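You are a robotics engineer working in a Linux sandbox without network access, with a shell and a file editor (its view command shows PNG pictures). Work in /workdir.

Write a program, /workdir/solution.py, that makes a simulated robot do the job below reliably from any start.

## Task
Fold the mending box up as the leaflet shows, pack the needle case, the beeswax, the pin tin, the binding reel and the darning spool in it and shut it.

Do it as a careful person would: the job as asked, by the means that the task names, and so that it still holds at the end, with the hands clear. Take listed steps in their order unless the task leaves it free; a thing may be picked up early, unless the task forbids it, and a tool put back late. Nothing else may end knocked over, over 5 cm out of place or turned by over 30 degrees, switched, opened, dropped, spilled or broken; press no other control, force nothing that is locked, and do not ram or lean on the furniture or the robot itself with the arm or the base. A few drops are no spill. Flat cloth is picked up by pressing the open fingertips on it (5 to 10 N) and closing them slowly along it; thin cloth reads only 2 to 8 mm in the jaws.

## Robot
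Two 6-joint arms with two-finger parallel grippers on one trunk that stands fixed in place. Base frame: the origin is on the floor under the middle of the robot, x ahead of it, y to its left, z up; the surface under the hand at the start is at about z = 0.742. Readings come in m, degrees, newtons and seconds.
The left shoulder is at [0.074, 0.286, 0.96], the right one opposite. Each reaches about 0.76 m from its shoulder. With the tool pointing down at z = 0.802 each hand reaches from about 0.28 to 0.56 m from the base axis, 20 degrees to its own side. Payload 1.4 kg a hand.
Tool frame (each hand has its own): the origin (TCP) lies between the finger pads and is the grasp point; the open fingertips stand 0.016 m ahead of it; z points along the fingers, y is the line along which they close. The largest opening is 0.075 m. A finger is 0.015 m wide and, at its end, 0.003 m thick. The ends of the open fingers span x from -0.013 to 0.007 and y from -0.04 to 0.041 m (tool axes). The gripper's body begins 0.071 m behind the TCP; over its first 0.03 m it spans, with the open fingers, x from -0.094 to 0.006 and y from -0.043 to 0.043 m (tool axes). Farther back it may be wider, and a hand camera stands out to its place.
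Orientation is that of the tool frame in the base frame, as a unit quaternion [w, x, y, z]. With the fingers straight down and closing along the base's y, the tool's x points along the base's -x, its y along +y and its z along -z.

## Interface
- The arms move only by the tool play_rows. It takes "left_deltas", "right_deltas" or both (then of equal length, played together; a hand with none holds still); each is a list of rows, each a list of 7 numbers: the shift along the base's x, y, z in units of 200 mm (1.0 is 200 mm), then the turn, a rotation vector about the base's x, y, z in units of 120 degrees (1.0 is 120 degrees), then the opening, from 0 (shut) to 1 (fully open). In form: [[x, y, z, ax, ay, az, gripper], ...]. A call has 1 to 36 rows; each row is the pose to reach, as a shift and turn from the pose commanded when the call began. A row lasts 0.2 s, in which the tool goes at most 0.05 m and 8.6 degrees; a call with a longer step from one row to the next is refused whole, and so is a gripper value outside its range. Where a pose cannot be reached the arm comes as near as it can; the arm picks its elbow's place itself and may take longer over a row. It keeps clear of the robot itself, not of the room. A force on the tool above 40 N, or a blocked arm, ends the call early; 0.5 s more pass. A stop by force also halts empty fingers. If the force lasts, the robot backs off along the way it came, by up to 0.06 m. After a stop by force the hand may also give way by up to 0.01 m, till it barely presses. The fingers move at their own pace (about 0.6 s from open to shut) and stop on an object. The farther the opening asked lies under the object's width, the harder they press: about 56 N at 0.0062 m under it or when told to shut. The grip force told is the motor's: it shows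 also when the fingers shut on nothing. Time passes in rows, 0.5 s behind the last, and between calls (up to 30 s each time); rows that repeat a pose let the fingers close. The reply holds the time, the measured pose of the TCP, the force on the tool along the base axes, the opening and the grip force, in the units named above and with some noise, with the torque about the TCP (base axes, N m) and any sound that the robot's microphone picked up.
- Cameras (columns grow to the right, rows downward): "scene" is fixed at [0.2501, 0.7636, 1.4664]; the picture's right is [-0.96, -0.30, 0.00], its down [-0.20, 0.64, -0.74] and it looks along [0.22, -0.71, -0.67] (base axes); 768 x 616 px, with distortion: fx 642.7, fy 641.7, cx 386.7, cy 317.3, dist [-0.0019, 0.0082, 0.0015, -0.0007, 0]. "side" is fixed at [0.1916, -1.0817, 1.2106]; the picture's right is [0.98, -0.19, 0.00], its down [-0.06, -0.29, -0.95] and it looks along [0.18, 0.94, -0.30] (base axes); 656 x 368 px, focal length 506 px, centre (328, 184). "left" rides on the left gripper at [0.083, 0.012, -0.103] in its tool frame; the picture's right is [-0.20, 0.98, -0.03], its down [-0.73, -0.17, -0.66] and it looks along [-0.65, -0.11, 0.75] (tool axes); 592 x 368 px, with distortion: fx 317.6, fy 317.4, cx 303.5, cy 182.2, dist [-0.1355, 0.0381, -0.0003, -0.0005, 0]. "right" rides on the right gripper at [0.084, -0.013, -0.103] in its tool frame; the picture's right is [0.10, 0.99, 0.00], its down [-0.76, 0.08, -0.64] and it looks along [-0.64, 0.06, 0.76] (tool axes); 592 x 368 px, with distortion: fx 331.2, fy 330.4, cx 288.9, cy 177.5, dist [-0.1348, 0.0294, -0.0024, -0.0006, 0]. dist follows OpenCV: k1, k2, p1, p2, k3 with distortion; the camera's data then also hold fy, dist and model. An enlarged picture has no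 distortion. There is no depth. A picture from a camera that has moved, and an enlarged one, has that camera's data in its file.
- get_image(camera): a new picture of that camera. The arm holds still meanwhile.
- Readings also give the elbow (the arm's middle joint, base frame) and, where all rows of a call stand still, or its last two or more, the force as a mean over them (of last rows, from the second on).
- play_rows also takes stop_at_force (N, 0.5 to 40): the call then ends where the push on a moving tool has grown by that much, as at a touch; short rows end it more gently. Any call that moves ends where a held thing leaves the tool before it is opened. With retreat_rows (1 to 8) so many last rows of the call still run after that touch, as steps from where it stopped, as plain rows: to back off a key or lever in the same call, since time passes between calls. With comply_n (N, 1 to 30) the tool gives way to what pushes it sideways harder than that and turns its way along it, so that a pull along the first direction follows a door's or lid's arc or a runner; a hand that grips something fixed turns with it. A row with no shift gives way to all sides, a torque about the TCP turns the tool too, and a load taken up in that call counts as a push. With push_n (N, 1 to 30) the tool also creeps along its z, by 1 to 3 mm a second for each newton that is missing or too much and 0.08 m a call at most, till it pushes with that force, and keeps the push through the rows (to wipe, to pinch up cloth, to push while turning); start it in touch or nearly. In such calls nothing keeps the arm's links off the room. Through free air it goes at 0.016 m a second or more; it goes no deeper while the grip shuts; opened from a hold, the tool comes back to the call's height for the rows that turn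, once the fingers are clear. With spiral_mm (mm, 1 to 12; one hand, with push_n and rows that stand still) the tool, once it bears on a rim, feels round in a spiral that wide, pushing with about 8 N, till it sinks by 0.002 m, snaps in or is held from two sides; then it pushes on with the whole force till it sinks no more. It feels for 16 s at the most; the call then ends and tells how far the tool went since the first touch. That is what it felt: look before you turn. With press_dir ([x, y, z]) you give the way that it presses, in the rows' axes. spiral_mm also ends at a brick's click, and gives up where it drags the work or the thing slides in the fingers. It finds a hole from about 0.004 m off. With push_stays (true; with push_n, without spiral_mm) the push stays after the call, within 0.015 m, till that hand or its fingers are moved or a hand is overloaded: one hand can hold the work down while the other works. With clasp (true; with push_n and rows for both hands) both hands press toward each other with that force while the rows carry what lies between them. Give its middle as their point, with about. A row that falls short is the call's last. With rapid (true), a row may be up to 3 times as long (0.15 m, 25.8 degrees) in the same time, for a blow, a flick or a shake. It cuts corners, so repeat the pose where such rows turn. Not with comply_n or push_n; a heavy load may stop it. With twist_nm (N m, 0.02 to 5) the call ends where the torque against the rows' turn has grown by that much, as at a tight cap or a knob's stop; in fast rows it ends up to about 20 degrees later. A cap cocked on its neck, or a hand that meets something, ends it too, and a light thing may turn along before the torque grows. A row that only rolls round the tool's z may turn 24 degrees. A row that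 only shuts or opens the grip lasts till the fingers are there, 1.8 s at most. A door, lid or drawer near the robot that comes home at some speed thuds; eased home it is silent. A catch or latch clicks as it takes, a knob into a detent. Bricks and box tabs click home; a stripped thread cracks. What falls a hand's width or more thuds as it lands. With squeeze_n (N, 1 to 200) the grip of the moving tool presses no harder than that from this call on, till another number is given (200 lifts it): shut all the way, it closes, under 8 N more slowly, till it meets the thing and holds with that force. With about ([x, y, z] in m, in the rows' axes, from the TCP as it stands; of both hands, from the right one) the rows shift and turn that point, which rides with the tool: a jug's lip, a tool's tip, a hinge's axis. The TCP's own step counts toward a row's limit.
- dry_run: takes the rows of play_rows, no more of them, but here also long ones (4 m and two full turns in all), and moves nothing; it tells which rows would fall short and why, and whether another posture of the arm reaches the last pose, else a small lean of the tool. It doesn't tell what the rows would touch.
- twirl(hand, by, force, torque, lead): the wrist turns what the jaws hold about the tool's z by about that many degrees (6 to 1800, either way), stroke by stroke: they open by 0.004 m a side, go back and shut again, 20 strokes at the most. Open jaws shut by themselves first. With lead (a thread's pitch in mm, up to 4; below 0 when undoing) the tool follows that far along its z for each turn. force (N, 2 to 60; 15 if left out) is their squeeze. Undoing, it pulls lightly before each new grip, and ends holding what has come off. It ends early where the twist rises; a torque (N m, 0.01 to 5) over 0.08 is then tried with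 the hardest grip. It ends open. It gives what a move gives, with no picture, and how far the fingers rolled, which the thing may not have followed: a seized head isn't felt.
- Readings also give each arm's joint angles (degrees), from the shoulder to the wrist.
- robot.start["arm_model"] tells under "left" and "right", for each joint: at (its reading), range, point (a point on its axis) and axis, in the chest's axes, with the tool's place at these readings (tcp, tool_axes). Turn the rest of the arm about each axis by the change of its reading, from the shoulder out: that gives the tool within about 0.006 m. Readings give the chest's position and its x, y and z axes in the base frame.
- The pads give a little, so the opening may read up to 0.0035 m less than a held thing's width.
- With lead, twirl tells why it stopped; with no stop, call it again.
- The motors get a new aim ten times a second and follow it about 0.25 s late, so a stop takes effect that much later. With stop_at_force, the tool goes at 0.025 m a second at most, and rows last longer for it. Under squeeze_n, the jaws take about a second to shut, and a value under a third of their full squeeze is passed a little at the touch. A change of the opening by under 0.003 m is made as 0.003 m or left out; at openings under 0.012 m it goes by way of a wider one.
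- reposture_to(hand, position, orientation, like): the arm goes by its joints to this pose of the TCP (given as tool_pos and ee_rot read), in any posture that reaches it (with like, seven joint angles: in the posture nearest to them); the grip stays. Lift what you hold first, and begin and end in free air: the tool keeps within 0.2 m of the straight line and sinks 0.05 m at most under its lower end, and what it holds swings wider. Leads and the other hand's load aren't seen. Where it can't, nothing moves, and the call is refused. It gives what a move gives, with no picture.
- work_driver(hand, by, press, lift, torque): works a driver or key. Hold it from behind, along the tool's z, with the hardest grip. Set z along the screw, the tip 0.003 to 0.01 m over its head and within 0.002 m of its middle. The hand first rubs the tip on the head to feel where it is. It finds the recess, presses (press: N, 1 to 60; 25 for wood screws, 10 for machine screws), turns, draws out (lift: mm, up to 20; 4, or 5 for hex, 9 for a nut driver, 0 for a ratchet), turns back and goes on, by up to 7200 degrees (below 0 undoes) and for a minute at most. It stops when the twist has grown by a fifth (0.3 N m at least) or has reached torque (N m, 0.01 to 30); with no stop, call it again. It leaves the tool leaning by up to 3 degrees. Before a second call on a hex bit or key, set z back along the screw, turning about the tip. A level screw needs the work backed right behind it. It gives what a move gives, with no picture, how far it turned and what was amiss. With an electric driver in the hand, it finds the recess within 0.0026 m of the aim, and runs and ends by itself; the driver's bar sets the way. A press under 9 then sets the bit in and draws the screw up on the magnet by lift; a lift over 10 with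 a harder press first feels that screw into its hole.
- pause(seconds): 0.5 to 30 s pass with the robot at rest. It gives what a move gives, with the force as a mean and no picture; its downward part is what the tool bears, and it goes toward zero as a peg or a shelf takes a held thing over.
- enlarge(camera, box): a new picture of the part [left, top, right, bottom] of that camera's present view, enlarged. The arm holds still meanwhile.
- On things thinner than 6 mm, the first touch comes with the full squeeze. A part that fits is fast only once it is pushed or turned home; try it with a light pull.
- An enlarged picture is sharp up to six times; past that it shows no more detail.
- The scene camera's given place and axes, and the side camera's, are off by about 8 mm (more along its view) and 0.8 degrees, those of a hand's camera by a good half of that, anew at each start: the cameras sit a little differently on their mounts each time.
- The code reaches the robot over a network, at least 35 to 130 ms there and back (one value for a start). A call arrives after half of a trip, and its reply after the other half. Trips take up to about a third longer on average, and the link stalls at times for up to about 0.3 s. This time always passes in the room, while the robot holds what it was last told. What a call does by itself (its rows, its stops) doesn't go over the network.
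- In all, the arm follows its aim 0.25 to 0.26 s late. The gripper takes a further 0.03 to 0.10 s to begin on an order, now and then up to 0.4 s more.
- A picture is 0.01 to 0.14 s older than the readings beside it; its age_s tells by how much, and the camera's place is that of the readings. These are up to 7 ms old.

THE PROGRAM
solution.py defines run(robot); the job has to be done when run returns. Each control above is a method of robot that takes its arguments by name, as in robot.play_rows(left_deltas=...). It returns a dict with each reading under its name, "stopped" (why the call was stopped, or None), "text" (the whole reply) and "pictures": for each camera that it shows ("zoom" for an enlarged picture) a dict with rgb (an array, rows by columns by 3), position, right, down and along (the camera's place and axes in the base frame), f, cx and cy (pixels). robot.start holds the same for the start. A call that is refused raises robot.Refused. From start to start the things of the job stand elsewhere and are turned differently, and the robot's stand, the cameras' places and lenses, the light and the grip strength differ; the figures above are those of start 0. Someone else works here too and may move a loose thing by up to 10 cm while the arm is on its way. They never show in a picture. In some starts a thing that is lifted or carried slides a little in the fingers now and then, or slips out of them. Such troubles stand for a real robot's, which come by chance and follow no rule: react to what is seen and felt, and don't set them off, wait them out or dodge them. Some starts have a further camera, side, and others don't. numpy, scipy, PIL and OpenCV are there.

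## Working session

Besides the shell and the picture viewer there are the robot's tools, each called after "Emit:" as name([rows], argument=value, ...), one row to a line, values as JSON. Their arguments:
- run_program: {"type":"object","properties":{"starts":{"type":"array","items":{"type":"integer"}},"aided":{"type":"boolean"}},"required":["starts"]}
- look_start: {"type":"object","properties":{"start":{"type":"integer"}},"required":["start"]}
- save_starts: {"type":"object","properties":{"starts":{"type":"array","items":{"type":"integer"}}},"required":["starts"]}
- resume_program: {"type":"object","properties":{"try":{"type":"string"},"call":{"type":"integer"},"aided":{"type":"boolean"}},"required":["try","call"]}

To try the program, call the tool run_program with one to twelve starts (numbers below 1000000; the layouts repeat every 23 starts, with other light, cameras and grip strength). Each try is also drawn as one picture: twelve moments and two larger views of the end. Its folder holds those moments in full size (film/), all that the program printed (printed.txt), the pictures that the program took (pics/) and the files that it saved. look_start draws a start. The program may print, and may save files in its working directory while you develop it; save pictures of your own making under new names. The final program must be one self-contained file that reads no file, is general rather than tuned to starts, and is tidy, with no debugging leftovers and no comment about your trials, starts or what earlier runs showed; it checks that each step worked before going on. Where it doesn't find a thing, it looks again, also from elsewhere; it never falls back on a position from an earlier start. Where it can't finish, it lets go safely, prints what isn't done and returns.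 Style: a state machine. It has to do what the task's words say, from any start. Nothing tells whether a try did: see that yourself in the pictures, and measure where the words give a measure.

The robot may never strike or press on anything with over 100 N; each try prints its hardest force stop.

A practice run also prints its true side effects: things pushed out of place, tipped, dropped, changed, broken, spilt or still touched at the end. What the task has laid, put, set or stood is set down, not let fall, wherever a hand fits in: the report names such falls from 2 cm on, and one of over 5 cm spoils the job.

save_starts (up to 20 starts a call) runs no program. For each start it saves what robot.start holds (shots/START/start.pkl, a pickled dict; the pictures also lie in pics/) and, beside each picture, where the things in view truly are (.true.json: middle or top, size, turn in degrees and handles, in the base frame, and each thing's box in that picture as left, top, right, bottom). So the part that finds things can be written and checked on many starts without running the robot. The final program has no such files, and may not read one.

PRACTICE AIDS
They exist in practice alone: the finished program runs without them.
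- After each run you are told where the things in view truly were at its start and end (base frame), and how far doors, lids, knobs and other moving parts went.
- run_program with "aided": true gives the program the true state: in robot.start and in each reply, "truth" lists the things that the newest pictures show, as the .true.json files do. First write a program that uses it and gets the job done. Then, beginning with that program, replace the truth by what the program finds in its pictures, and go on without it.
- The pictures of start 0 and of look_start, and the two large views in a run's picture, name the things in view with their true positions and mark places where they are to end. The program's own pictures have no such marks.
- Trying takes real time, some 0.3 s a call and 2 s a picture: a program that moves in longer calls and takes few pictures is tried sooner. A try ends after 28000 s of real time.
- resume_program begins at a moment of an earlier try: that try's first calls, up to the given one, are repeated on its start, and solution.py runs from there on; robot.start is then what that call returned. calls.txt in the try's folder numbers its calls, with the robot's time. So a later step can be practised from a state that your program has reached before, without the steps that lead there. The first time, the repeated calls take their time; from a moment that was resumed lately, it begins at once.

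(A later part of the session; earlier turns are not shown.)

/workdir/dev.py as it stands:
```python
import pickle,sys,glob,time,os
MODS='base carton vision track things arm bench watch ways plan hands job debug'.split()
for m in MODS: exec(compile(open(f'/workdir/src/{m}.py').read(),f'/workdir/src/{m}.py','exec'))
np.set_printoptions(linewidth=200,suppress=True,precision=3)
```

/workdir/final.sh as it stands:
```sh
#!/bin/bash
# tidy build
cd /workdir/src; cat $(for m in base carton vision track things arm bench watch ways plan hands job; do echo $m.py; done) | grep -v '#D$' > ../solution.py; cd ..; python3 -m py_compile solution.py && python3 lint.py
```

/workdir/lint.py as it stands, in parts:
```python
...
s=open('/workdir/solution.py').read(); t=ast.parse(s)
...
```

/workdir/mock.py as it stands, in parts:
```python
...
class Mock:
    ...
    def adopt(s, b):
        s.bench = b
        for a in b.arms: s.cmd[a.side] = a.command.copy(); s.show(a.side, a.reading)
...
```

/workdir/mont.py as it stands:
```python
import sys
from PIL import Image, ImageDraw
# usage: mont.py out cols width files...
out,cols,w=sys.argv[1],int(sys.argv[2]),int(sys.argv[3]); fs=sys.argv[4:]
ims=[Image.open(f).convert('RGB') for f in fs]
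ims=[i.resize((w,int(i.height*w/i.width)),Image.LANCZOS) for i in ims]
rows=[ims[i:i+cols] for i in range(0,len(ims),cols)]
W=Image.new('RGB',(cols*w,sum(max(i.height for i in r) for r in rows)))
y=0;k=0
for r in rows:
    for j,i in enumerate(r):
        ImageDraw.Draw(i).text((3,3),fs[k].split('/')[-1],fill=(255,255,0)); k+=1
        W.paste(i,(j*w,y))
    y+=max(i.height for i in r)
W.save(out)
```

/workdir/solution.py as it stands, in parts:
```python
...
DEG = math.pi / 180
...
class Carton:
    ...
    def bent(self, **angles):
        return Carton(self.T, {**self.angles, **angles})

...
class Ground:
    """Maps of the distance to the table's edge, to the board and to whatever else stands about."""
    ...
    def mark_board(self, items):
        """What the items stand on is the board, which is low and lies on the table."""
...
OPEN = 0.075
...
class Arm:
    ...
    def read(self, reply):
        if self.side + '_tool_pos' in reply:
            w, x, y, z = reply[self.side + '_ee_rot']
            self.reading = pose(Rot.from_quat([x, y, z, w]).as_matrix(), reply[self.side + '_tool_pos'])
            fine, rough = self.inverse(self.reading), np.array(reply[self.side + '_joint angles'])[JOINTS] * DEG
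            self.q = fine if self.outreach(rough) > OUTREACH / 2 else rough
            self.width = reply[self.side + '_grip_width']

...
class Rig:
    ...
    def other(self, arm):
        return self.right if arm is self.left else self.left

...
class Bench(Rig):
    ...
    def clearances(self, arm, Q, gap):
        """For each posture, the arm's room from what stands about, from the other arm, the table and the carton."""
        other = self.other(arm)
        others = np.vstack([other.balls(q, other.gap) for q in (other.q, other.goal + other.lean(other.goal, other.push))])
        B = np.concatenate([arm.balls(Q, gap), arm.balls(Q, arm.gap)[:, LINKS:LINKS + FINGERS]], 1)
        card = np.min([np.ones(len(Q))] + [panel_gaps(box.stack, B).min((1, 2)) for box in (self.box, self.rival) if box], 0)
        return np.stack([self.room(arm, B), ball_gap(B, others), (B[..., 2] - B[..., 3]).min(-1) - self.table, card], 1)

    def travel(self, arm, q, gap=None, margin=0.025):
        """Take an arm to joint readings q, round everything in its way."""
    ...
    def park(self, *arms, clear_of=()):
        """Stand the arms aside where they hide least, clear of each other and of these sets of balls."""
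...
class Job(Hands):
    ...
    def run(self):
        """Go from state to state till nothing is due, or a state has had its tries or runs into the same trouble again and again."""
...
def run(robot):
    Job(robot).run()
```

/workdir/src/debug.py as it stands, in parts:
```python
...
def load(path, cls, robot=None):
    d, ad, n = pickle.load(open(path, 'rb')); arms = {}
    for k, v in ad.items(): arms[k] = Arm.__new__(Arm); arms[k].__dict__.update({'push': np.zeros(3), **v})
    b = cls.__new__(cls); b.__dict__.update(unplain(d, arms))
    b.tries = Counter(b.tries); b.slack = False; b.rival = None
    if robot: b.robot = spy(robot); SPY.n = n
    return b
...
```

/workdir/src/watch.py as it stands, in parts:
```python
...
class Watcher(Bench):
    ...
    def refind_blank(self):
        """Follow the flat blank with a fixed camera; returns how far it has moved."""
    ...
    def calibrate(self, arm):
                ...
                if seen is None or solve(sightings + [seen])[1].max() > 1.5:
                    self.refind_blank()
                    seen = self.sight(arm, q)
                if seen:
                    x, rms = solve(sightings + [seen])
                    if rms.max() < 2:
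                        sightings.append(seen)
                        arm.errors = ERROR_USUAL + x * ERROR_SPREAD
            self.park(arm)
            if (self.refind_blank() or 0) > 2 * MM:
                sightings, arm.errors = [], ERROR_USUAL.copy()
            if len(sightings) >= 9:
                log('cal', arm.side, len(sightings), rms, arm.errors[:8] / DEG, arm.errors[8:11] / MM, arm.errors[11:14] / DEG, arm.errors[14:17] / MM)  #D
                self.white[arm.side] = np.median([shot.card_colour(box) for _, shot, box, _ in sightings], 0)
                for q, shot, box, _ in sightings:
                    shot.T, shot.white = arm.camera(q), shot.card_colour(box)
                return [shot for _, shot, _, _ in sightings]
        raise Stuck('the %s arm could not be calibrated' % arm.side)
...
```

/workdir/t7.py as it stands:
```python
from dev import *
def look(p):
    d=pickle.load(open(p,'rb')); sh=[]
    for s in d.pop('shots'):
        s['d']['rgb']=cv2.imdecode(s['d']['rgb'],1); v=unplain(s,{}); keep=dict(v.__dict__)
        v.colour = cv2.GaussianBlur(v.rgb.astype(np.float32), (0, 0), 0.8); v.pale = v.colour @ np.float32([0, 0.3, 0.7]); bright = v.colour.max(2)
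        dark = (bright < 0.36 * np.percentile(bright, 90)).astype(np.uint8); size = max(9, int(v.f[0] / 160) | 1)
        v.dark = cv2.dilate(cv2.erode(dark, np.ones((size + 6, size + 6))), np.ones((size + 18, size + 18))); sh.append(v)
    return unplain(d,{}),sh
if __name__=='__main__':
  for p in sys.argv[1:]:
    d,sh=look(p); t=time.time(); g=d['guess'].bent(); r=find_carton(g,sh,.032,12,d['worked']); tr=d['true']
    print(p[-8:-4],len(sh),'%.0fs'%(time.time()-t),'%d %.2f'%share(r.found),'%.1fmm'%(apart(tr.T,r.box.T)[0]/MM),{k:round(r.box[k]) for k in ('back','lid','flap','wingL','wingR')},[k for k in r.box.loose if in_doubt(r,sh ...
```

View /tmp/g.png

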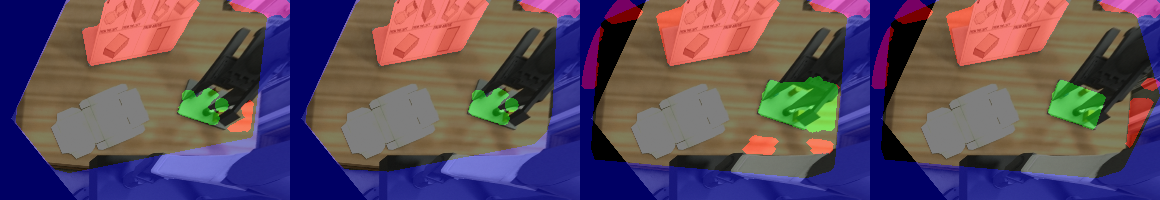

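```bash
cd /workdir && cat > t33.py <<'EOF'
from t7 import *
import dev
exec(open('/workdir/mock.py').read(), dev.__dict__)
d, sh = look('runs/102_start400/ground.pkl'); first = sys.argv[1] == 'a'
m = dev.Mock(pickle.load(open('shots/9/start.pkl', 'rb')))
b = load('runs/102_start400/ck_%s.pkl' % ('stuck55' if first else 'ready'), Job, m); m.adopt(b)
os.makedirs('/tmp/t33' + sys.argv[1], exist_ok=True); os.chdir('/tmp/t33' + sys.argv[1])
b.ground = Ground(d['box'].bent(), sh[-1:] if first else sh); b.ground.mark_board(b.items.values()); t = time.time()
if first:
    side, q, gap, margin = b.wish; b.travel(getattr(b, side), q, gap, margin); print('way found', round(time.time() - t))
else:
    from dry import Dry
    b.__class__ = Dry; b.n = 0; b.run()
EOF
(OMP_NUM_THREADS=1 timeout 60 python3 t33.py a & OMP_NUM_THREADS=1 timeout 60 python3 t33.py b; wait) 2>&1 | tail -5; grep -h "==\|STUCK\|route" /tmp/t33?/log.txt | cut -c1-70; ./final.sh | head -1 && cp solution.py solution_103.py && rm -rf src_103 && cp -r src src_103 && diff solution_101.py solution.py
```

```text
    side, q, gap, margin = b.wish; b.travel(getattr(b, side), q, gap, margin); print('way found', round(time.time() - t))
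                                   ~~~~~~~~^^^^^^^^^^^^^^^^^^^^^^^^^^^^^^^^^^
  File "/workdir/src/bench.py", line 100, in travel
    raise Stuck('no free way for the %s arm' % arm.side)
dev.Stuck: no free way for the right arm
[55 0s]   route tries 100 right
[55 0s]   route tries 250 right
[55 0s]   route tries 400 right
[55 0s]   route tries 550 right
[134 7s] == ear_lift left ear=rearR flip=-1 misses=0 0.83
[147 33s] == towing left ear=rearR tilt=0 flip=-1 1.0
[159 60s] == ear_lift left ear=rearL flip=-1 misses=0 0.74
[169 80s] == towing left ear=rearL tilt=0 flip=1 1.0
[178 94s] == side_fold left ear=rearL twist=36 skew=40 flip=-1 angle=8
[189 111s] == carrying left panel=sideL along=-40 angle=0 skew=0 flip=
[198 126s] == side_fold left ear=rearL twist=24 skew=40 flip=1 angle=1
[210 154s] == side_fold left ear=rearR twist=36 skew=55 flip=-1 angle=
[221 172s] == side_fold left ear=rearR twist=36 skew=10 flip=-1 angle=
[236 211s] == ear_fold left tilt=40 bearing=180 roll=90 follow=0 ear=r
[261 257s] == ear_fold left tilt=40 bearing=180 roll=90 follow=0 ear=r
[283 292s] == carrying left panel=sideL along=-40 angle=0 skew=0 flip=
[295 311s] == ear_fold right tilt=40 bearing=0 roll=270 follow=0 ear=e
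[316 348s] == carrying left panel=sideL along=-40 angle=0 skew=0 flip=
[328 369s] == ear_fold right tilt=40 bearing=0 roll=270 follow=0 ear=e
[349 408s] == rocking left crease=front side=sideL along=40 skew=30 fl
[360 425s] == carrying left panel=sideL along=-40 angle=95 skew=0 flip
[370 443s] == carrying left panel=sideR along=-40 angle=95 skew=0 flip
[383 467s] == rolling right x=0 skew=-20 flip=-1 tilt=30 0.63
[439 517s] == seating left x=0 force=22 skew=0 roll=90 1.0
2528 lines; longest 140 ; >140: 0
596a597,602
> def unclipped(colour, usual):
>     """Raise overexposed channels to what the usual colour would show; what is nearly white stays so."""
>     weakest = colour[..., usual.argmin(), None]
>     return np.where((colour > 247) & (weakest < 210), np.maximum(colour, weakest * usual / (usual.min() + 1)), colour)
> 
> 
613,614c619
<             L = np.log((sample(shot.colour, shot.project(P)) + 5) / (shot.white + 5))
<             tint, beside = L @ (1 + 0.6j, -1.2j, -1 + 0.6j), shown & (off > 0.015) & (off < 0.05)
---
>             colour, beside = sample(shot.colour, shot.project(P)), shown & (off > 0.015) & (off < 0.05)
615a621
>                 tint = np.log((unclipped(colour, np.median(colour[beside], 0)) + 5) / (shot.white + 5)) @ (1 + 0.6j, -1.2j, -1 + 0.6j)
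```

```bash
cd /workdir && python3 - <<'EOF'
s = open('t33.py').read()
s = s.replace("side, q, gap, margin = b.wish; b.travel(getattr(b, side), q, gap, margin);", "print(b.left.goal / DEG, b.clearances(b.right, np.linspace(b.right.goal, b.wish[1], 30), OPEN).min(0)); b.park(b.left, b.right);")
open('t33.py', 'w').write(s)
s = open('src/watch.py').read(); old = """            self.park(arm)
            if (self.refind_blank()"""
assert s.count(old) == 1
open('src/watch.py', 'w').write(s.replace(old, old.replace('self.park(arm)', 'self.park(self.other(arm), arm)')))
EOF
timeout 40 python3 t33.py a 2>&1 | tail -3; ./final.sh | head -1 && cp solution.py solution_103.py && rm -rf src_103 && cp -r src src_103 && diff solution_101.py solution.py | tail -4
```

```text
[ 22. -28. 114.  70.  90.   0.] [-0.06   0.016  0.071  0.068]
way found 1
2528 lines; longest 140 ; >140: 0
1323c1329
<             self.park(arm)
---
>             self.park(self.other(arm), arm)
```

Emit:
run_program(starts=[400,406])

```text
start 400: the program ran to its end; ended at 1709 s after 918 calls; force stops 0; side effects: none; picture: runs/104_start400/film.png
truly, at the start (base frame, m): mending box middle [0.411, 0.292, 0.735], turned 23.0 degrees; needle case middle [0.473, -0.258, 0.752], turned -101.0 degrees; mending box inside top [0.41, 0.294, 0.736], turned 23.0 degrees; beeswax middle [0.405, -0.215, 0.752], turned 174.0 degrees; pin tin middle [0.515, -0.092, 0.752], turned 23.0 degrees; binding reel middle [0.43, -0.17, 0.752], turned -26.0 degrees; darning spool middle [0.522, -0.192, 0.756], turned -88.0 degrees; mending box left front ear middle [0.346, 0.155, 0.735], turned to -0.0 degrees (shut 90.0, open 0.0); mending box left side middle [0.307, 0.247, 0.735],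 turned to 0.0 degrees (shut 90.0, open 0.0); mending box inner wall middle [0.469, 0.156, 0.735], turned to 0.0 degrees (shut 90.0, open 0.0); mending box wall top middle [0.459, 0.179, 0.735], turned to -0.0 degrees (shut 90.0, open 0.0); mending box front wall middle [0.449, 0.202, 0.735], turned to -0.0 degrees (shut 90.0, open 0.0); mending box left back ear middle [0.268, 0.337, 0.735], turned to 0.0 degrees (shut 90.0, open 0.0); mending box right front ear middle [0.554, 0.244, 0.735], turned to -0.0 degrees (shut 90.0, open 0.0); mending box back wall middle [0.372, 0.382, 0.735], turned to -0.0 degrees (shut 90.0, open 0.0); mending box right side middle [0.515, 0.337, 0.735], turned to 0.0 degrees (shut 90.0, open 0.0)
truly, at the end (base frame, m): mending box middle [0.38, 0.209, 0.735], turned -141.0 degrees; needle case middle [0.368, 0.158, 0.746], turned -173.0 degrees; mending box inside top [0.381, 0.208, 0.736], turned -141.0 degrees; beeswax middle [0.401, 0.261, 0.747], turned -140.0 degrees; pin tin middle [0.383, 0.207, 0.747], turned -87.0 degrees; binding reel middle [0.434, 0.214, 0.747], turned 89.0 degrees; darning spool middle [0.326, 0.198, 0.751], turned -154.0 degrees; mending box wall top middle [0.334, 0.266, 0.779], turned to 80.7 degrees (shut 90.0, open 0.0); mending box right front ear middle [0.284, 0.225, 0.757], turned to 89.5 degrees (shut 90.0, open 0.0); mending box inner wall middle [0.336, 0.263, 0.758], turned to 98.2 degrees (shut 90.0, open 0.0); mending box front wall middle [0.332, 0.268, 0.757], turned to 89.4 degrees (shut 90.0, open 0.0); mending box lid flap middle [0.339, 0.259, 0.757], turned to 85.4 degrees (shut 90.0, open 0.0); mending box right lid wing middle [0.316, 0.15, 0.76], turned to 88.1 degrees (shut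 90.0, open 0.0); mending box lid middle [0.385, 0.204, 0.776], turned to 94.2 degrees (shut 90.0, open 0.0); mending box right side middle [0.309, 0.151, 0.757], turned to 89.4 degrees (shut 90.0, open 0.0); mending box left front ear middle [0.384, 0.307, 0.757], turned to 89.5 degrees (shut 90.0, open 0.0)
truly, parts that move: mending box left front ear turns from 90 (shut) to 0 (open) degrees: -0 at the start, -16.8 to 154.4 on the way, 89.5 at the end; mending box left side turns from 90 (shut) to 0 (open) degrees: 0 at the start, -0.6 to 143.7 on the way, 89.4 at the end; mending box inner wall turns from 90 (shut) to 0 (open) degrees: 0 at the start, 0 to 109.9 on the way, 98.2 at the end; mending box wall top turns from 90 (shut) to 0 (open) degrees: -0 at the start, -0 to 98.1 on the way, 80.7 at the end; mending box front wall turns from 90 (shut) to 0 (open) degrees: -0 at the start, -0 to 90.9 on the way, 89.4 at the end; mending box left back ear turns from 90 (shut) to 0 (open) degrees: 0 at the start, -13.9 to 151.9 on the way, 89.6 at the end; mending box right front ear turns from 90 (shut) to 0 (open) degrees: -0 at the start, -1.1 to 149.7 on the way, 89.5 at the end; mending box back wall turns from 90 (shut) to 0 (open) degrees: -0 at the start, -1.1 to 90.6 on the way, 87.2 at the end
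The box is folded, packed and shut.

start 406: the program ran to its end; ended at 1679 s after 905 calls; force stops 0; side effects: none; picture: runs/104_start406/film.png
truly, at the start (base frame, m): mending box middle [0.429, 0.131, 0.738], turned -84.0 degrees; needle case middle [0.561, -0.161, 0.755], turned -140.0 degrees; mending box inside top [0.431, 0.131, 0.74], turned -84.0 degrees; beeswax middle [0.521, -0.253, 0.755], turned -96.0 degrees; pin tin middle [0.437, -0.237, 0.756], turned -166.0 degrees; binding reel middle [0.414, -0.116, 0.756], turned 93.0 degrees; darning spool middle [0.47, -0.139, 0.76], turned 156.0 degrees; mending box inner wall middle [0.282, 0.115, 0.738], turned to 0.0 degrees (shut 90.0, open 0.0); mending box wall top middle [0.307, 0.117, 0.738], turned to -0.0 degrees (shut 90.0, open 0.0); mending box front wall middle [0.331, 0.12, 0.738], turned to -0.0 degrees (shut 90.0, open 0.0); mending box right front ear middle [0.342, 0.008, 0.738], turned to -0.0 degrees (shut 90.0, open 0.0); notions board middle [0.486, -0.185, 0.741], turned 50.0 degrees; mending box left front ear middle [0.317, 0.232, 0.738], turned to -0.0 degrees (shut 90.0, open 0.0); mending box right side middle [0.442, 0.019, 0.738], turned to 0.0 degrees (shut 90.0, open 0.0); mending box left side middle [0.416, 0.244, 0.738], turned to 0.0 degrees (shut 90.0, open 0.0); mending box back wall middle [0.527, 0.142, 0.738], turned to -0.0 degrees (shut 90.0, open 0.0)
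truly, at the end (base frame, m): mending box middle [0.39, 0.199, 0.738], turned -137.0 degrees; needle case middle [0.339, 0.187, 0.749], turned -137.0 degrees; mending box inside top [0.392, 0.197, 0.74], turned -137.0 degrees; beeswax middle [0.379, 0.144, 0.749], turned 43.0 degrees; pin tin middle [0.446, 0.207, 0.75], turned -50.0 degrees; binding reel middle [0.408, 0.246, 0.75], turned 150.0 degrees; darning spool middle [0.4, 0.197, 0.754], turned 47.0 degrees; mending box wall top middle [0.34, 0.252, 0.782], turned to 83.8 degrees (shut 90.0, open 0.0); mending box front wall middle [0.338, 0.255, 0.76], turned to 89.3 degrees (shut 90.0, open 0.0); mending box inner wall middle [0.343, 0.25, 0.761], turned to 95.2 degrees (shut 90.0, open 0.0); mending box left front ear middle [0.388, 0.296, 0.76], turned to 89.5 degrees (shut 90.0, open 0.0); mending box lid flap middle [0.346, 0.246, 0.76], turned to 85.1 degrees (shut 90.0, open 0.0); mending box right front ear middle [0.293, 0.208, 0.76], turned to 89.5 degrees (shut 90.0, open 0.0); mending box lid middle [0.395, 0.194, 0.779], turned to 94.5 degrees (shut 90.0, open 0.0)
truly, parts that move: mending box inner wall turns from 90 (shut) to 0 (open) degrees: 0 at the start, 0 to 108.4 on the way, 95.2 at the end; mending box wall top turns from 90 (shut) to 0 (open) degrees: -0 at the start, -0 to 98.6 on the way, 83.8 at the end; mending box front wall turns from 90 (shut) to 0 (open) degrees: -0 at the start, -0.1 to 90.9 on the way, 89.3 at the end; mending box right front ear turns from 90 (shut) to 0 (open) degrees: -0 at the start, -15.2 to 149.1 on the way, 89.5 at the end; mending box left front ear turns from 90 (shut) to 0 (open) degrees: -0 at the start, -8.3 to 157.3 on the way, 89.5 at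 the end; mending box right side turns from 90 (shut) to 0 (open) degrees: 0 at the start, 0 to 144.6 on the way, 89.4 at the end; mending box left side turns from 90 (shut) to 0 (open) degrees: 0 at the start, 0 to 145 on the way, 89.4 at the end; mending box back wall turns from 90 (shut) to 0 (open) degrees: -0 at the start, -1.1 to 90.6 on the way, 87.2 at the end
The box is folded, packed and shut.
```

Emit:
run_program(starts=[407,408,409,411,412])

```text
start 407: the program ran to its end; ended at 1706 s after 1005 calls; force stops 0; side effects: none; picture: runs/105_start407/film.png
truly, at the start (base frame, m): mending box middle [0.405, 0.317, 0.732], turned 12.0 degrees; needle case middle [0.405, -0.018, 0.749], turned -128.0 degrees; mending box inside top [0.404, 0.318, 0.734], turned 12.0 degrees; beeswax middle [0.388, 0.054, 0.75], turned 118.0 degrees; pin tin middle [0.328, -0.003, 0.75], turned -63.0 degrees; binding reel middle [0.269, -0.001, 0.75], turned -15.0 degrees; darning spool middle [0.316, 0.072, 0.756], turned -108.0 degrees; mending box left side middle [0.294, 0.293, 0.732], turned to 0.0 degrees (shut 90.0, open 0.0); mending box left back ear middle [0.274, 0.388, 0.732], turned to 0.0 degrees (shut 90.0, open 0.0); mending box left front ear middle [0.316, 0.195, 0.732], turned to -0.0 degrees (shut 90.0, open 0.0); mending box back wall middle [0.384, 0.413, 0.732], turned to -0.0 degrees (shut 90.0, open 0.0); mending box front wall middle [0.426, 0.221, 0.732], turned to -0.0 degrees (shut 90.0, open 0.0); mending box left lid wing middle [0.263, 0.484, 0.732], turned to 0.0 degrees (shut 90.0, open 0.0); mending box wall top middle [0.431, 0.196, 0.732], turned to -0.0 degrees (shut 90.0, open 0.0); mending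 box inner wall middle [0.436, 0.172, 0.732], turned to 0.0 degrees (shut 90.0, open 0.0); mending box lid middle [0.364, 0.504, 0.732], turned to 0.0 degrees (shut 90.0, open 0.0)
truly, at the end (base frame, m): mending box middle [0.396, 0.277, 0.732], turned -147.0 degrees; needle case middle [0.399, 0.273, 0.743], turned 32.0 degrees; mending box inside top [0.397, 0.275, 0.734], turned -147.0 degrees; beeswax middle [0.421, 0.323, 0.744], turned 153.0 degrees; pin tin middle [0.345, 0.274, 0.744], turned 16.0 degrees; binding reel middle [0.374, 0.224, 0.744], turned 109.0 degrees; darning spool middle [0.453, 0.273, 0.75], turned -60.0 degrees; mending box wall top middle [0.356, 0.339, 0.776], turned to 82.5 degrees (shut 90.0, open 0.0); mending box right front ear middle [0.302, 0.304, 0.754], turned to 89.5 degrees (shut 90.0, open 0.0); mending box front wall middle [0.355, 0.342, 0.754], turned to 89.4 degrees (shut 90.0, open 0.0); mending box inner wall middle [0.358, 0.336, 0.755], turned to 96.5 degrees (shut 90.0, open 0.0); mending box lid flap middle [0.361, 0.332, 0.753], turned to 85.2 degrees (shut 90.0, open 0.0); mending box left front ear middle [0.411, 0.374, 0.754], turned to 89.5 degrees (shut 90.0, open 0.0); mending box right side middle [0.319, 0.227, 0.754], turned to 89.5 degrees (shut 90.0, open 0.0); mending box right lid wing middle [0.325, 0.226, 0.756], turned to 87.4 degrees (shut 90.0, open 0.0); mending box lid middle [0.4, 0.271, 0.773], turned to 94.5 degrees (shut 90.0, open 0.0)
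truly, parts that move: mending box left side turns from 90 (shut) to 0 (open) degrees: 0 at the start, -0.4 to 143.9 on the way, 89.5 at the end; mending box left back ear turns from 90 (shut) to 0 (open) degrees: 0 at the start, -14.2 to 151.5 on the way, 89.9 at the end; mending box left front ear turns from 90 (shut) to 0 (open) degrees: -0 at the start, -17.6 to 141.7 on the way, 89.5 at the end; mending box back wall turns from 90 (shut) to 0 (open) degrees: -0 at the start, -1.3 to 90.6 on the way, 87.4 at the end; mending box front wall turns from 90 (shut) to 0 (open) degrees: -0 at the start, -0 to 91 on the way, 89.4 at the end; mending box left lid wing turns from 90 (shut) to 0 (open) degrees: 0 at the start, 0 to 148.2 on the way, 88.1 at the end; mending box wall top turns from 90 (shut) to 0 (open) degrees: -0 at the start, -0 to 98.2 on the way, 82.5 at the end; mending box inner wall turns from 90 (shut) to 0 (open) degrees: 0 at the start, 0 to 109.4 on the way, 96.5 at the end
The box is folded, packed and shut.

start 408: the program ran to its end; ended at 1618 s after 888 calls; force stops 0; side effects: none; picture: runs/105_start408/film.png
truly, at the start (base frame, m): mending box middle [0.341, 0.143, 0.747], turned -96.0 degrees; needle case middle [0.351, -0.123, 0.764], turned -152.0 degrees; mending box inside top [0.342, 0.143, 0.748], turned -96.0 degrees; beeswax middle [0.426, -0.11, 0.764], turned 164.0 degrees; pin tin middle [0.451, -0.177, 0.765], turned 144.0 degrees; binding reel middle [0.448, -0.232, 0.765], turned -92.0 degrees; darning spool middle [0.366, -0.196, 0.768], turned -109.0 degrees; mending box right front ear middle [0.229, 0.041, 0.747], turned to -0.0 degrees (shut 90.0, open 0.0); notions board middle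 [0.42, -0.166, 0.75], turned -163.0 degrees; mending box right side middle [0.329, 0.03, 0.747], turned to 0.0 degrees (shut 90.0, open 0.0); mending box front wall middle [0.243, 0.153, 0.747], turned to -0.0 degrees (shut 90.0, open 0.0); mending box wall top middle [0.218, 0.156, 0.747], turned to -0.0 degrees (shut 90.0, open 0.0); mending box inner wall middle [0.194, 0.159, 0.747], turned to 0.0 degrees (shut 90.0, open 0.0); mending box right back ear middle [0.426, 0.02, 0.747], turned to 0.0 degrees (shut 90.0, open 0.0); mending box back wall middle [0.438, 0.132, 0.747], turned to -0.0 degrees (shut 90.0, open 0.0); mending box left front ear middle [0.253, 0.266, 0.747], turned to -0.0 degrees (shut 90.0, open 0.0)
truly, at the end (base frame, m): mending box middle [0.381, 0.17, 0.747], turned -129.0 degrees; needle case middle [0.392, 0.22, 0.758], turned -129.0 degrees; mending box inside top [0.383, 0.169, 0.748], turned -129.0 degrees; beeswax middle [0.334, 0.151, 0.758], turned -129.0 degrees; pin tin middle [0.378, 0.114, 0.759], turned 120.0 degrees; binding reel middle [0.436, 0.184, 0.759], turned -145.0 degrees; darning spool middle [0.381, 0.162, 0.763], turned 18.0 degrees; mending box wall top middle [0.324, 0.216, 0.79], turned to 84.8 degrees (shut 90.0, open 0.0); mending box left front ear middle [0.365, 0.266, 0.768], turned to 89.5 degrees (shut 90.0, open 0.0); mending box front wall middle [0.322, 0.218, 0.768], turned to 89.3 degrees (shut 90.0, open 0.0); mending box inner wall middle [0.327, 0.214, 0.769], turned to 94.2 degrees (shut 90.0, open 0.0); mending box lid flap middle [0.331, 0.211, 0.768], turned to 85.1 degrees (shut 90.0, open 0.0); mending box right front ear middle [0.284, 0.166, 0.768], turned to 89.5 degrees (shut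 90.0, open 0.0); mending box left side middle [0.439, 0.241, 0.768], turned to 89.4 degrees (shut 90.0, open 0.0); mending box left lid wing middle [0.44, 0.235, 0.771], turned to 87.4 degrees (shut 90.0, open 0.0); mending box lid middle [0.387, 0.165, 0.788], turned to 94.4 degrees (shut 90.0, open 0.0)
truly, parts that move: mending box right front ear turns from 90 (shut) to 0 (open) degrees: -0 at the start, -8.6 to 148.8 on the way, 89.5 at the end; mending box right side turns from 90 (shut) to 0 (open) degrees: 0 at the start, 0 to 141.6 on the way, 89.4 at the end; mending box front wall turns from 90 (shut) to 0 (open) degrees: -0 at the start, -0.4 to 91.1 on the way, 89.3 at the end; mending box wall top turns from 90 (shut) to 0 (open) degrees: -0 at the start, -0 to 98 on the way, 84.8 at the end; mending box inner wall turns from 90 (shut) to 0 (open) degrees: 0 at the start, 0 to 109.5 on the way, 94.2 at the end; mending box right back ear turns from 90 (shut) to 0 (open) degrees: 0 at the start, -11.8 to 152.5 on the way, 89.5 at the end; mending box back wall turns from 90 (shut) to 0 (open) degrees: -0 at the start, -1.2 to 90.6 on the way, 87.2 at the end; mending box left front ear turns from 90 (shut) to 0 (open) degrees: -0 at the start, -8.6 to 153.6 on the way, 89.5 at the end
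The box is folded, packed and shut.

start 409: the program ran to its end; ended at 1532 s after 842 calls; force stops 0; side effects: none; picture: runs/105_start409/film.png
truly, at the start (base frame, m): mending box middle [0.409, 0.192, 0.742], turned -49.0 degrees; needle case middle [0.517, -0.211, 0.759], turned -22.0 degrees; mending box inside top [0.41, 0.193, 0.743], turned -49.0 degrees; beeswax middle [0.515, -0.129, 0.759], turned 44.0 degrees; pin tin middle [0.575, -0.125, 0.76], turned -82.0 degrees; binding reel middle [0.665, -0.204, 0.76], turned 62.0 degrees; darning spool middle [0.608, -0.204, 0.763], turned -128.0 degrees; mending box wall top middle [0.316, 0.111, 0.742], turned to -0.0 degrees (shut 90.0, open 0.0); mending box inner wall middle [0.298, 0.095, 0.742], turned to 0.0 degrees (shut 90.0, open 0.0); mending box front wall middle [0.335, 0.127, 0.742], turned to -0.0 degrees (shut 90.0, open 0.0); mending box left front ear middle [0.259, 0.211, 0.742], turned to -0.0 degrees (shut 90.0, open 0.0); mending box right front ear middle [0.408, 0.041, 0.742], turned to -0.0 degrees (shut 90.0, open 0.0); mending box left side middle [0.335, 0.277, 0.742], turned to 0.0 degrees (shut 90.0, open 0.0); mending box right side middle [0.483, 0.106, 0.742], turned to 0.0 degrees (shut 90.0, open 0.0); mending box back wall middle [0.483, 0.256, 0.742], turned to -0.0 degrees (shut 90.0, open 0.0); mending box left back ear middle [0.408, 0.341, 0.742], turned to 0.0 degrees (shut 90.0, open 0.0)
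truly, at the end (base frame, m): mending box middle [0.383, 0.091, 0.742], turned -142.0 degrees; needle case middle [0.367, 0.037, 0.753], turned -52.0 degrees; mending box inside top [0.384, 0.09, 0.743], turned -142.0 degrees; beeswax middle [0.329, 0.083, 0.753], turned 38.0 degrees; pin tin middle [0.438, 0.094, 0.754], turned -15.0 degrees; binding reel middle [0.384, 0.089, 0.754], turned 85.0 degrees; darning spool middle [0.401, 0.139, 0.757], turned -151.0 degrees; mending box wall top middle [0.338, 0.149, 0.785], turned to 85.4 degrees (shut 90.0, open 0.0); mending box left front ear middle [0.389, 0.189, 0.764], turned to 89.5 degrees (shut 90.0, open 0.0); mending box front wall middle [0.336, 0.152, 0.764], turned to 89.3 degrees (shut 90.0, open 0.0); mending box inner wall middle [0.341, 0.146, 0.764], turned to 93.6 degrees (shut 90.0, open 0.0); mending box lid flap middle [0.343, 0.143, 0.764], turned to 85.5 degrees (shut 90.0, open 0.0); mending box right front ear middle [0.287, 0.11, 0.764], turned to 89.5 degrees (shut 90.0, open 0.0)
truly, parts that move: mending box wall top turns from 90 (shut) to 0 (open) degrees: -0 at the start, -0 to 98.1 on the way, 85.4 at the end; mending box inner wall turns from 90 (shut) to 0 (open) degrees: 0 at the start, 0 to 109.3 on the way, 93.6 at the end; mending box front wall turns from 90 (shut) to 0 (open) degrees: -0 at the start, -0 to 91 on the way, 89.3 at the end; mending box left front ear turns from 90 (shut) to 0 (open) degrees: -0 at the start, -16.1 to 152.7 on the way, 89.5 at the end; mending box right front ear turns from 90 (shut) to 0 (open) degrees: -0 at the start, -7.2 to 157.6 on the way, 89.5 at the end; mending box left side turns from 90 (shut) to 0 (open) degrees: 0 at the start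, 0 to 143.5 on the way, 89.4 at the end; mending box right side turns from 90 (shut) to 0 (open) degrees: 0 at the start, -0.4 to 144.4 on the way, 89.4 at the end; mending box back wall turns from 90 (shut) to 0 (open) degrees: -0 at the start, -1.1 to 90.6 on the way, 87.4 at the end
The box is folded, packed and shut.

start 411: the program ran to its end; ended at 1698 s after 851 calls; force stops 0; side effects: none; picture: runs/105_start411/film.png
truly, at the start (base frame, m): mending box middle [0.35, 0.143, 0.74], turned -74.0 degrees; needle case middle [0.394, -0.136, 0.756], turned 169.0 degrees; mending box inside top [0.351, 0.143, 0.741], turned -74.0 degrees; beeswax middle [0.368, -0.085, 0.757], turned 19.0 degrees; pin tin middle [0.448, -0.064, 0.758], turned 161.0 degrees; binding reel middle [0.544, -0.154, 0.758], turned 10.0 degrees; darning spool middle [0.461, -0.145, 0.762], turned 82.0 degrees; mending box front wall middle [0.255, 0.116, 0.74], turned to -0.0 degrees (shut 90.0, open 0.0); mending box wall top middle [0.231, 0.109, 0.74], turned to -0.0 degrees (shut 90.0, open 0.0); mending box inner wall middle [0.208, 0.103, 0.74], turned to -0.0 degrees (shut 90.0, open 0.0); mending box left side middle [0.319, 0.252, 0.74], turned to 0.0 degrees (shut 90.0, open 0.0); mending box left front ear middle [0.223, 0.224, 0.74], turned to -0.0 degrees (shut 90.0, open 0.0); mending box right side middle [0.381, 0.034, 0.74], turned to 0.0 degrees (shut 90.0, open 0.0); mending box right front ear middle [0.284, 0.007, 0.74], turned to -0.0 degrees (shut 90.0, open 0.0); mending box back wall middle [0.444, 0.17, 0.74], turned to -0.0 degrees (shut 90.0, open 0.0); mending box left back ear middle [0.413, 0.278, 0.74], turned to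 0.0 degrees (shut 90.0, open 0.0)
truly, at the end (base frame, m): mending box middle [0.379, 0.21, 0.74], turned -140.0 degrees; needle case middle [0.402, 0.257, 0.75], turned 130.0 degrees; mending box inside top [0.38, 0.209, 0.741], turned -140.0 degrees; beeswax middle [0.434, 0.216, 0.751], turned -140.0 degrees; pin tin middle [0.378, 0.205, 0.752], turned -172.0 degrees; binding reel middle [0.362, 0.154, 0.752], turned 113.0 degrees; darning spool middle [0.327, 0.202, 0.756], turned 155.0 degrees; mending box wall top middle [0.331, 0.267, 0.783], turned to 85.1 degrees (shut 90.0, open 0.0); mending box front wall middle [0.329, 0.269, 0.762], turned to 89.3 degrees (shut 90.0, open 0.0); mending box inner wall middle [0.334, 0.264, 0.762], turned to 93.9 degrees (shut 90.0, open 0.0); mending box lid flap middle [0.337, 0.26, 0.76], turned to 84.6 degrees (shut 90.0, open 0.0); mending box left front ear middle [0.381, 0.308, 0.762], turned to 89.5 degrees (shut 90.0, open 0.0); mending box lid middle [0.383, 0.205, 0.78], turned to 95.0 degrees (shut 90.0, open 0.0); mending box right side middle [0.308, 0.151, 0.762], turned to 89.6 degrees (shut 90.0, open 0.0)
truly, parts that move: mending box front wall turns from 90 (shut) to 0 (open) degrees: -0 at the start, -0.8 to 91.3 on the way, 89.3 at the end; mending box wall top turns from 90 (shut) to 0 (open) degrees: -0 at the start, -0 to 98.3 on the way, 85.1 at the end; mending box inner wall turns from 90 (shut) to 0 (open) degrees: -0 at the start, -0 to 108.9 on the way, 93.9 at the end; mending box left side turns from 90 (shut) to 0 (open) degrees: 0 at the start, 0 to 145.7 on the way, 89.6 at the end; mending box left front ear turns from 90 (shut) to 0 (open) degrees: -0 at the start, -22.2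 to 160.9 on the way, 89.5 at the end; mending box right side turns from 90 (shut) to 0 (open) degrees: 0 at the start, 0 to 142.5 on the way, 89.6 at the end; mending box right front ear turns from 90 (shut) to 0 (open) degrees: -0 at the start, -10.7 to 148.9 on the way, 89.5 at the end; mending box back wall turns from 90 (shut) to 0 (open) degrees: -0 at the start, -1.1 to 90.6 on the way, 87.2 at the end
The box is folded, packed and shut.

start 412: the program ran to its end; ended at 1618 s after 935 calls; force stops 0; side effects: none; picture: runs/105_start412/film.png
truly, at the start (base frame, m): mending box middle [0.307, 0.326, 0.74], turned -86.0 degrees; needle case middle [0.523, -0.055, 0.757], turned 166.0 degrees; mending box inside top [0.309, 0.326, 0.741], turned -86.0 degrees; beeswax middle [0.425, -0.105, 0.757], turned 150.0 degrees; pin tin middle [0.404, -0.001, 0.758], turned 119.0 degrees; binding reel middle [0.428, 0.043, 0.756], turned -106.0 degrees; darning spool middle [0.508, -0.005, 0.762], turned -179.0 degrees; mending box right side middle [0.314, 0.213, 0.74], turned to 0.0 degrees (shut 90.0, open 0.0); mending box back wall middle [0.405, 0.332, 0.74], turned to -0.0 degrees (shut 90.0, open 0.0); mending box right back ear middle [0.412, 0.219, 0.74], turned to 0.0 degrees (shut 90.0, open 0.0); mending box front wall middle [0.209, 0.319, 0.74], turned to -0.0 degrees (shut 90.0, open 0.0); mending box right front ear middle [0.214, 0.206, 0.74], turned to -0.0 degrees (shut 90.0, open 0.0); mending box wall top middle [0.184, 0.317, 0.74], turned to -0.0 degrees (shut 90.0, open 0.0); mending box left side middle [0.299, 0.438, 0.74], turned to 0.0 degrees (shut 90.0, open 0.0); mending box inner wall middle [0.16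, 0.316, 0.74], turned to 0.0 degrees (shut 90.0, open 0.0); mending box left back ear middle [0.397, 0.445, 0.74], turned to 0.0 degrees (shut 90.0, open 0.0)
truly, at the end (base frame, m): mending box middle [0.378, 0.275, 0.74], turned -145.0 degrees; needle case middle [0.354, 0.219, 0.751], turned -146.0 degrees; mending box inside top [0.379, 0.273, 0.741], turned -145.0 degrees; beeswax middle [0.432, 0.273, 0.751], turned -146.0 degrees; pin tin middle [0.4, 0.323, 0.753], turned -71.0 degrees; binding reel middle [0.326, 0.269, 0.751], turned 169.0 degrees; darning spool middle [0.379, 0.273, 0.756], turned 50.0 degrees; mending box wall top middle [0.336, 0.335, 0.783], turned to 80.7 degrees (shut 90.0, open 0.0); mending box front wall middle [0.334, 0.338, 0.761], turned to 89.4 degrees (shut 90.0, open 0.0); mending box inner wall middle [0.338, 0.332, 0.763], turned to 98.2 degrees (shut 90.0, open 0.0); mending box lid flap middle [0.341, 0.328, 0.762], turned to 85.3 degrees (shut 90.0, open 0.0); mending box left front ear middle [0.389, 0.372, 0.762], turned to 89.5 degrees (shut 90.0, open 0.0); mending box lid middle [0.382, 0.269, 0.781], turned to 94.3 degrees (shut 90.0, open 0.0); mending box right side middle [0.302, 0.222, 0.761], turned to 89.4 degrees (shut 90.0, open 0.0); mending box right lid wing middle [0.309, 0.221, 0.765], turned to 88.3 degrees (shut 90.0, open 0.0); mending box left lid wing middle [0.452, 0.321, 0.765], turned to 88.3 degrees (shut 90.0, open 0.0)
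truly, parts that move: mending box right side turns from 90 (shut) to 0 (open) degrees: 0 at the start, 0 to 145.1 on the way, 89.4 at the end; mending box back wall turns from 90 (shut) to 0 (open) degrees: -0 at the start, -1.1 to 90.6 on the way, 87.2 at the end; mending box right back ear turns from 90 (shut) to 0 (open) degrees: 0 at the start, -17.4 to 150.5 on the way, 89.6 at the end; mending box front wall turns from 90 (shut) to 0 (open) degrees: -0 at the start, -0.1 to 90.9 on the way, 89.4 at the end; mending box right front ear turns from 90 (shut) to 0 (open) degrees: -0 at the start, -8.5 to 160.1 on the way, 89.5 at the end; mending box wall top turns from 90 (shut) to 0 (open) degrees: -0 at the start, -0 to 98.5 on the way, 80.7 at the end; mending box left side turns from 90 (shut) to 0 (open) degrees: 0 at the start, -0.4 to 144.1 on the way, 89.4 at the end; mending box inner wall turns from 90 (shut) to 0 (open) degrees: 0 at the start, 0 to 109.7 on the way, 98.2 at the end
The box is folded, packed and shut.
```

```bash
cd /workdir && cmp solution.py solution_103.py && cmp solution.py runs/105_start412/solution.py && echo "file = tested build"; grep -cE "pickle|open\(|SPY|#D" solution.py; python3 mont.py /tmp/x.png 4 450 runs/104_start*/film/11_*.png runs/105_start*/film/11_*.png
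```

```text
file = tested build
0
```

View /tmp/x.png

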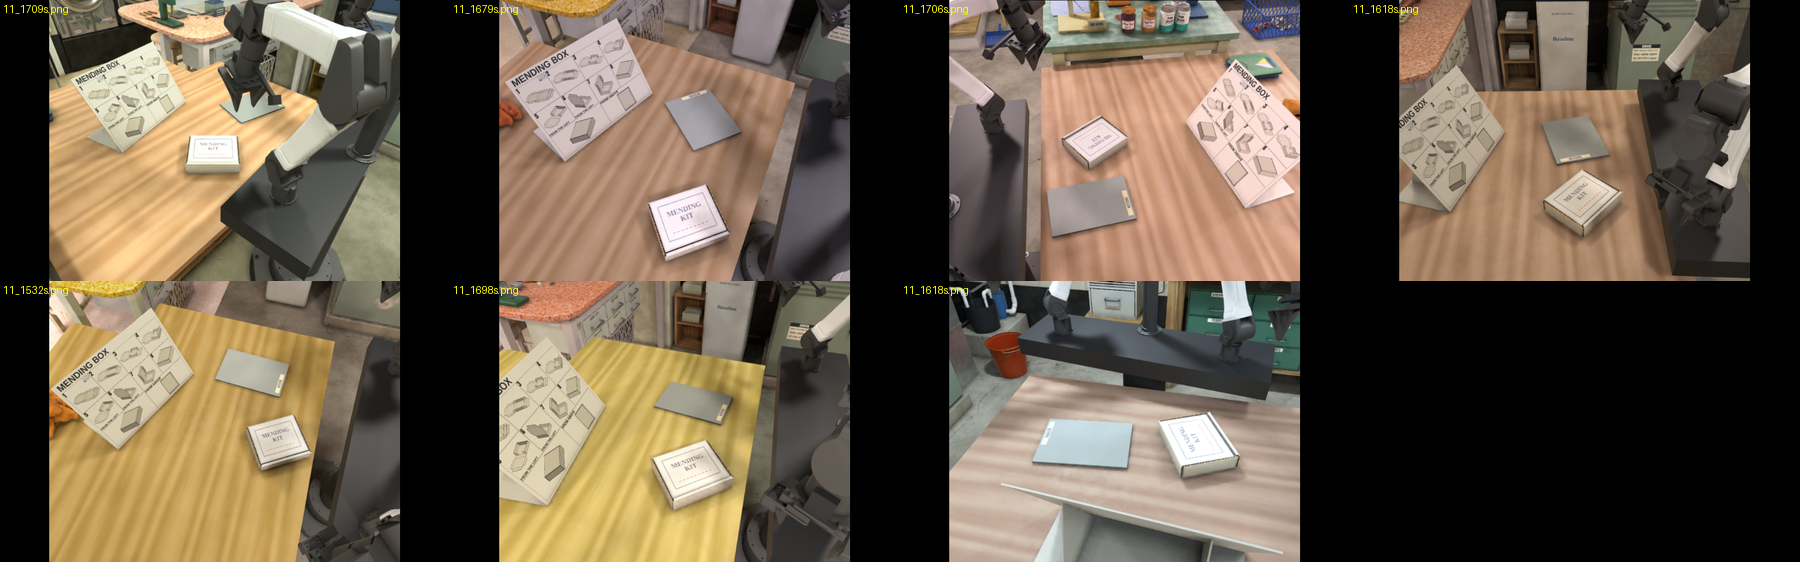

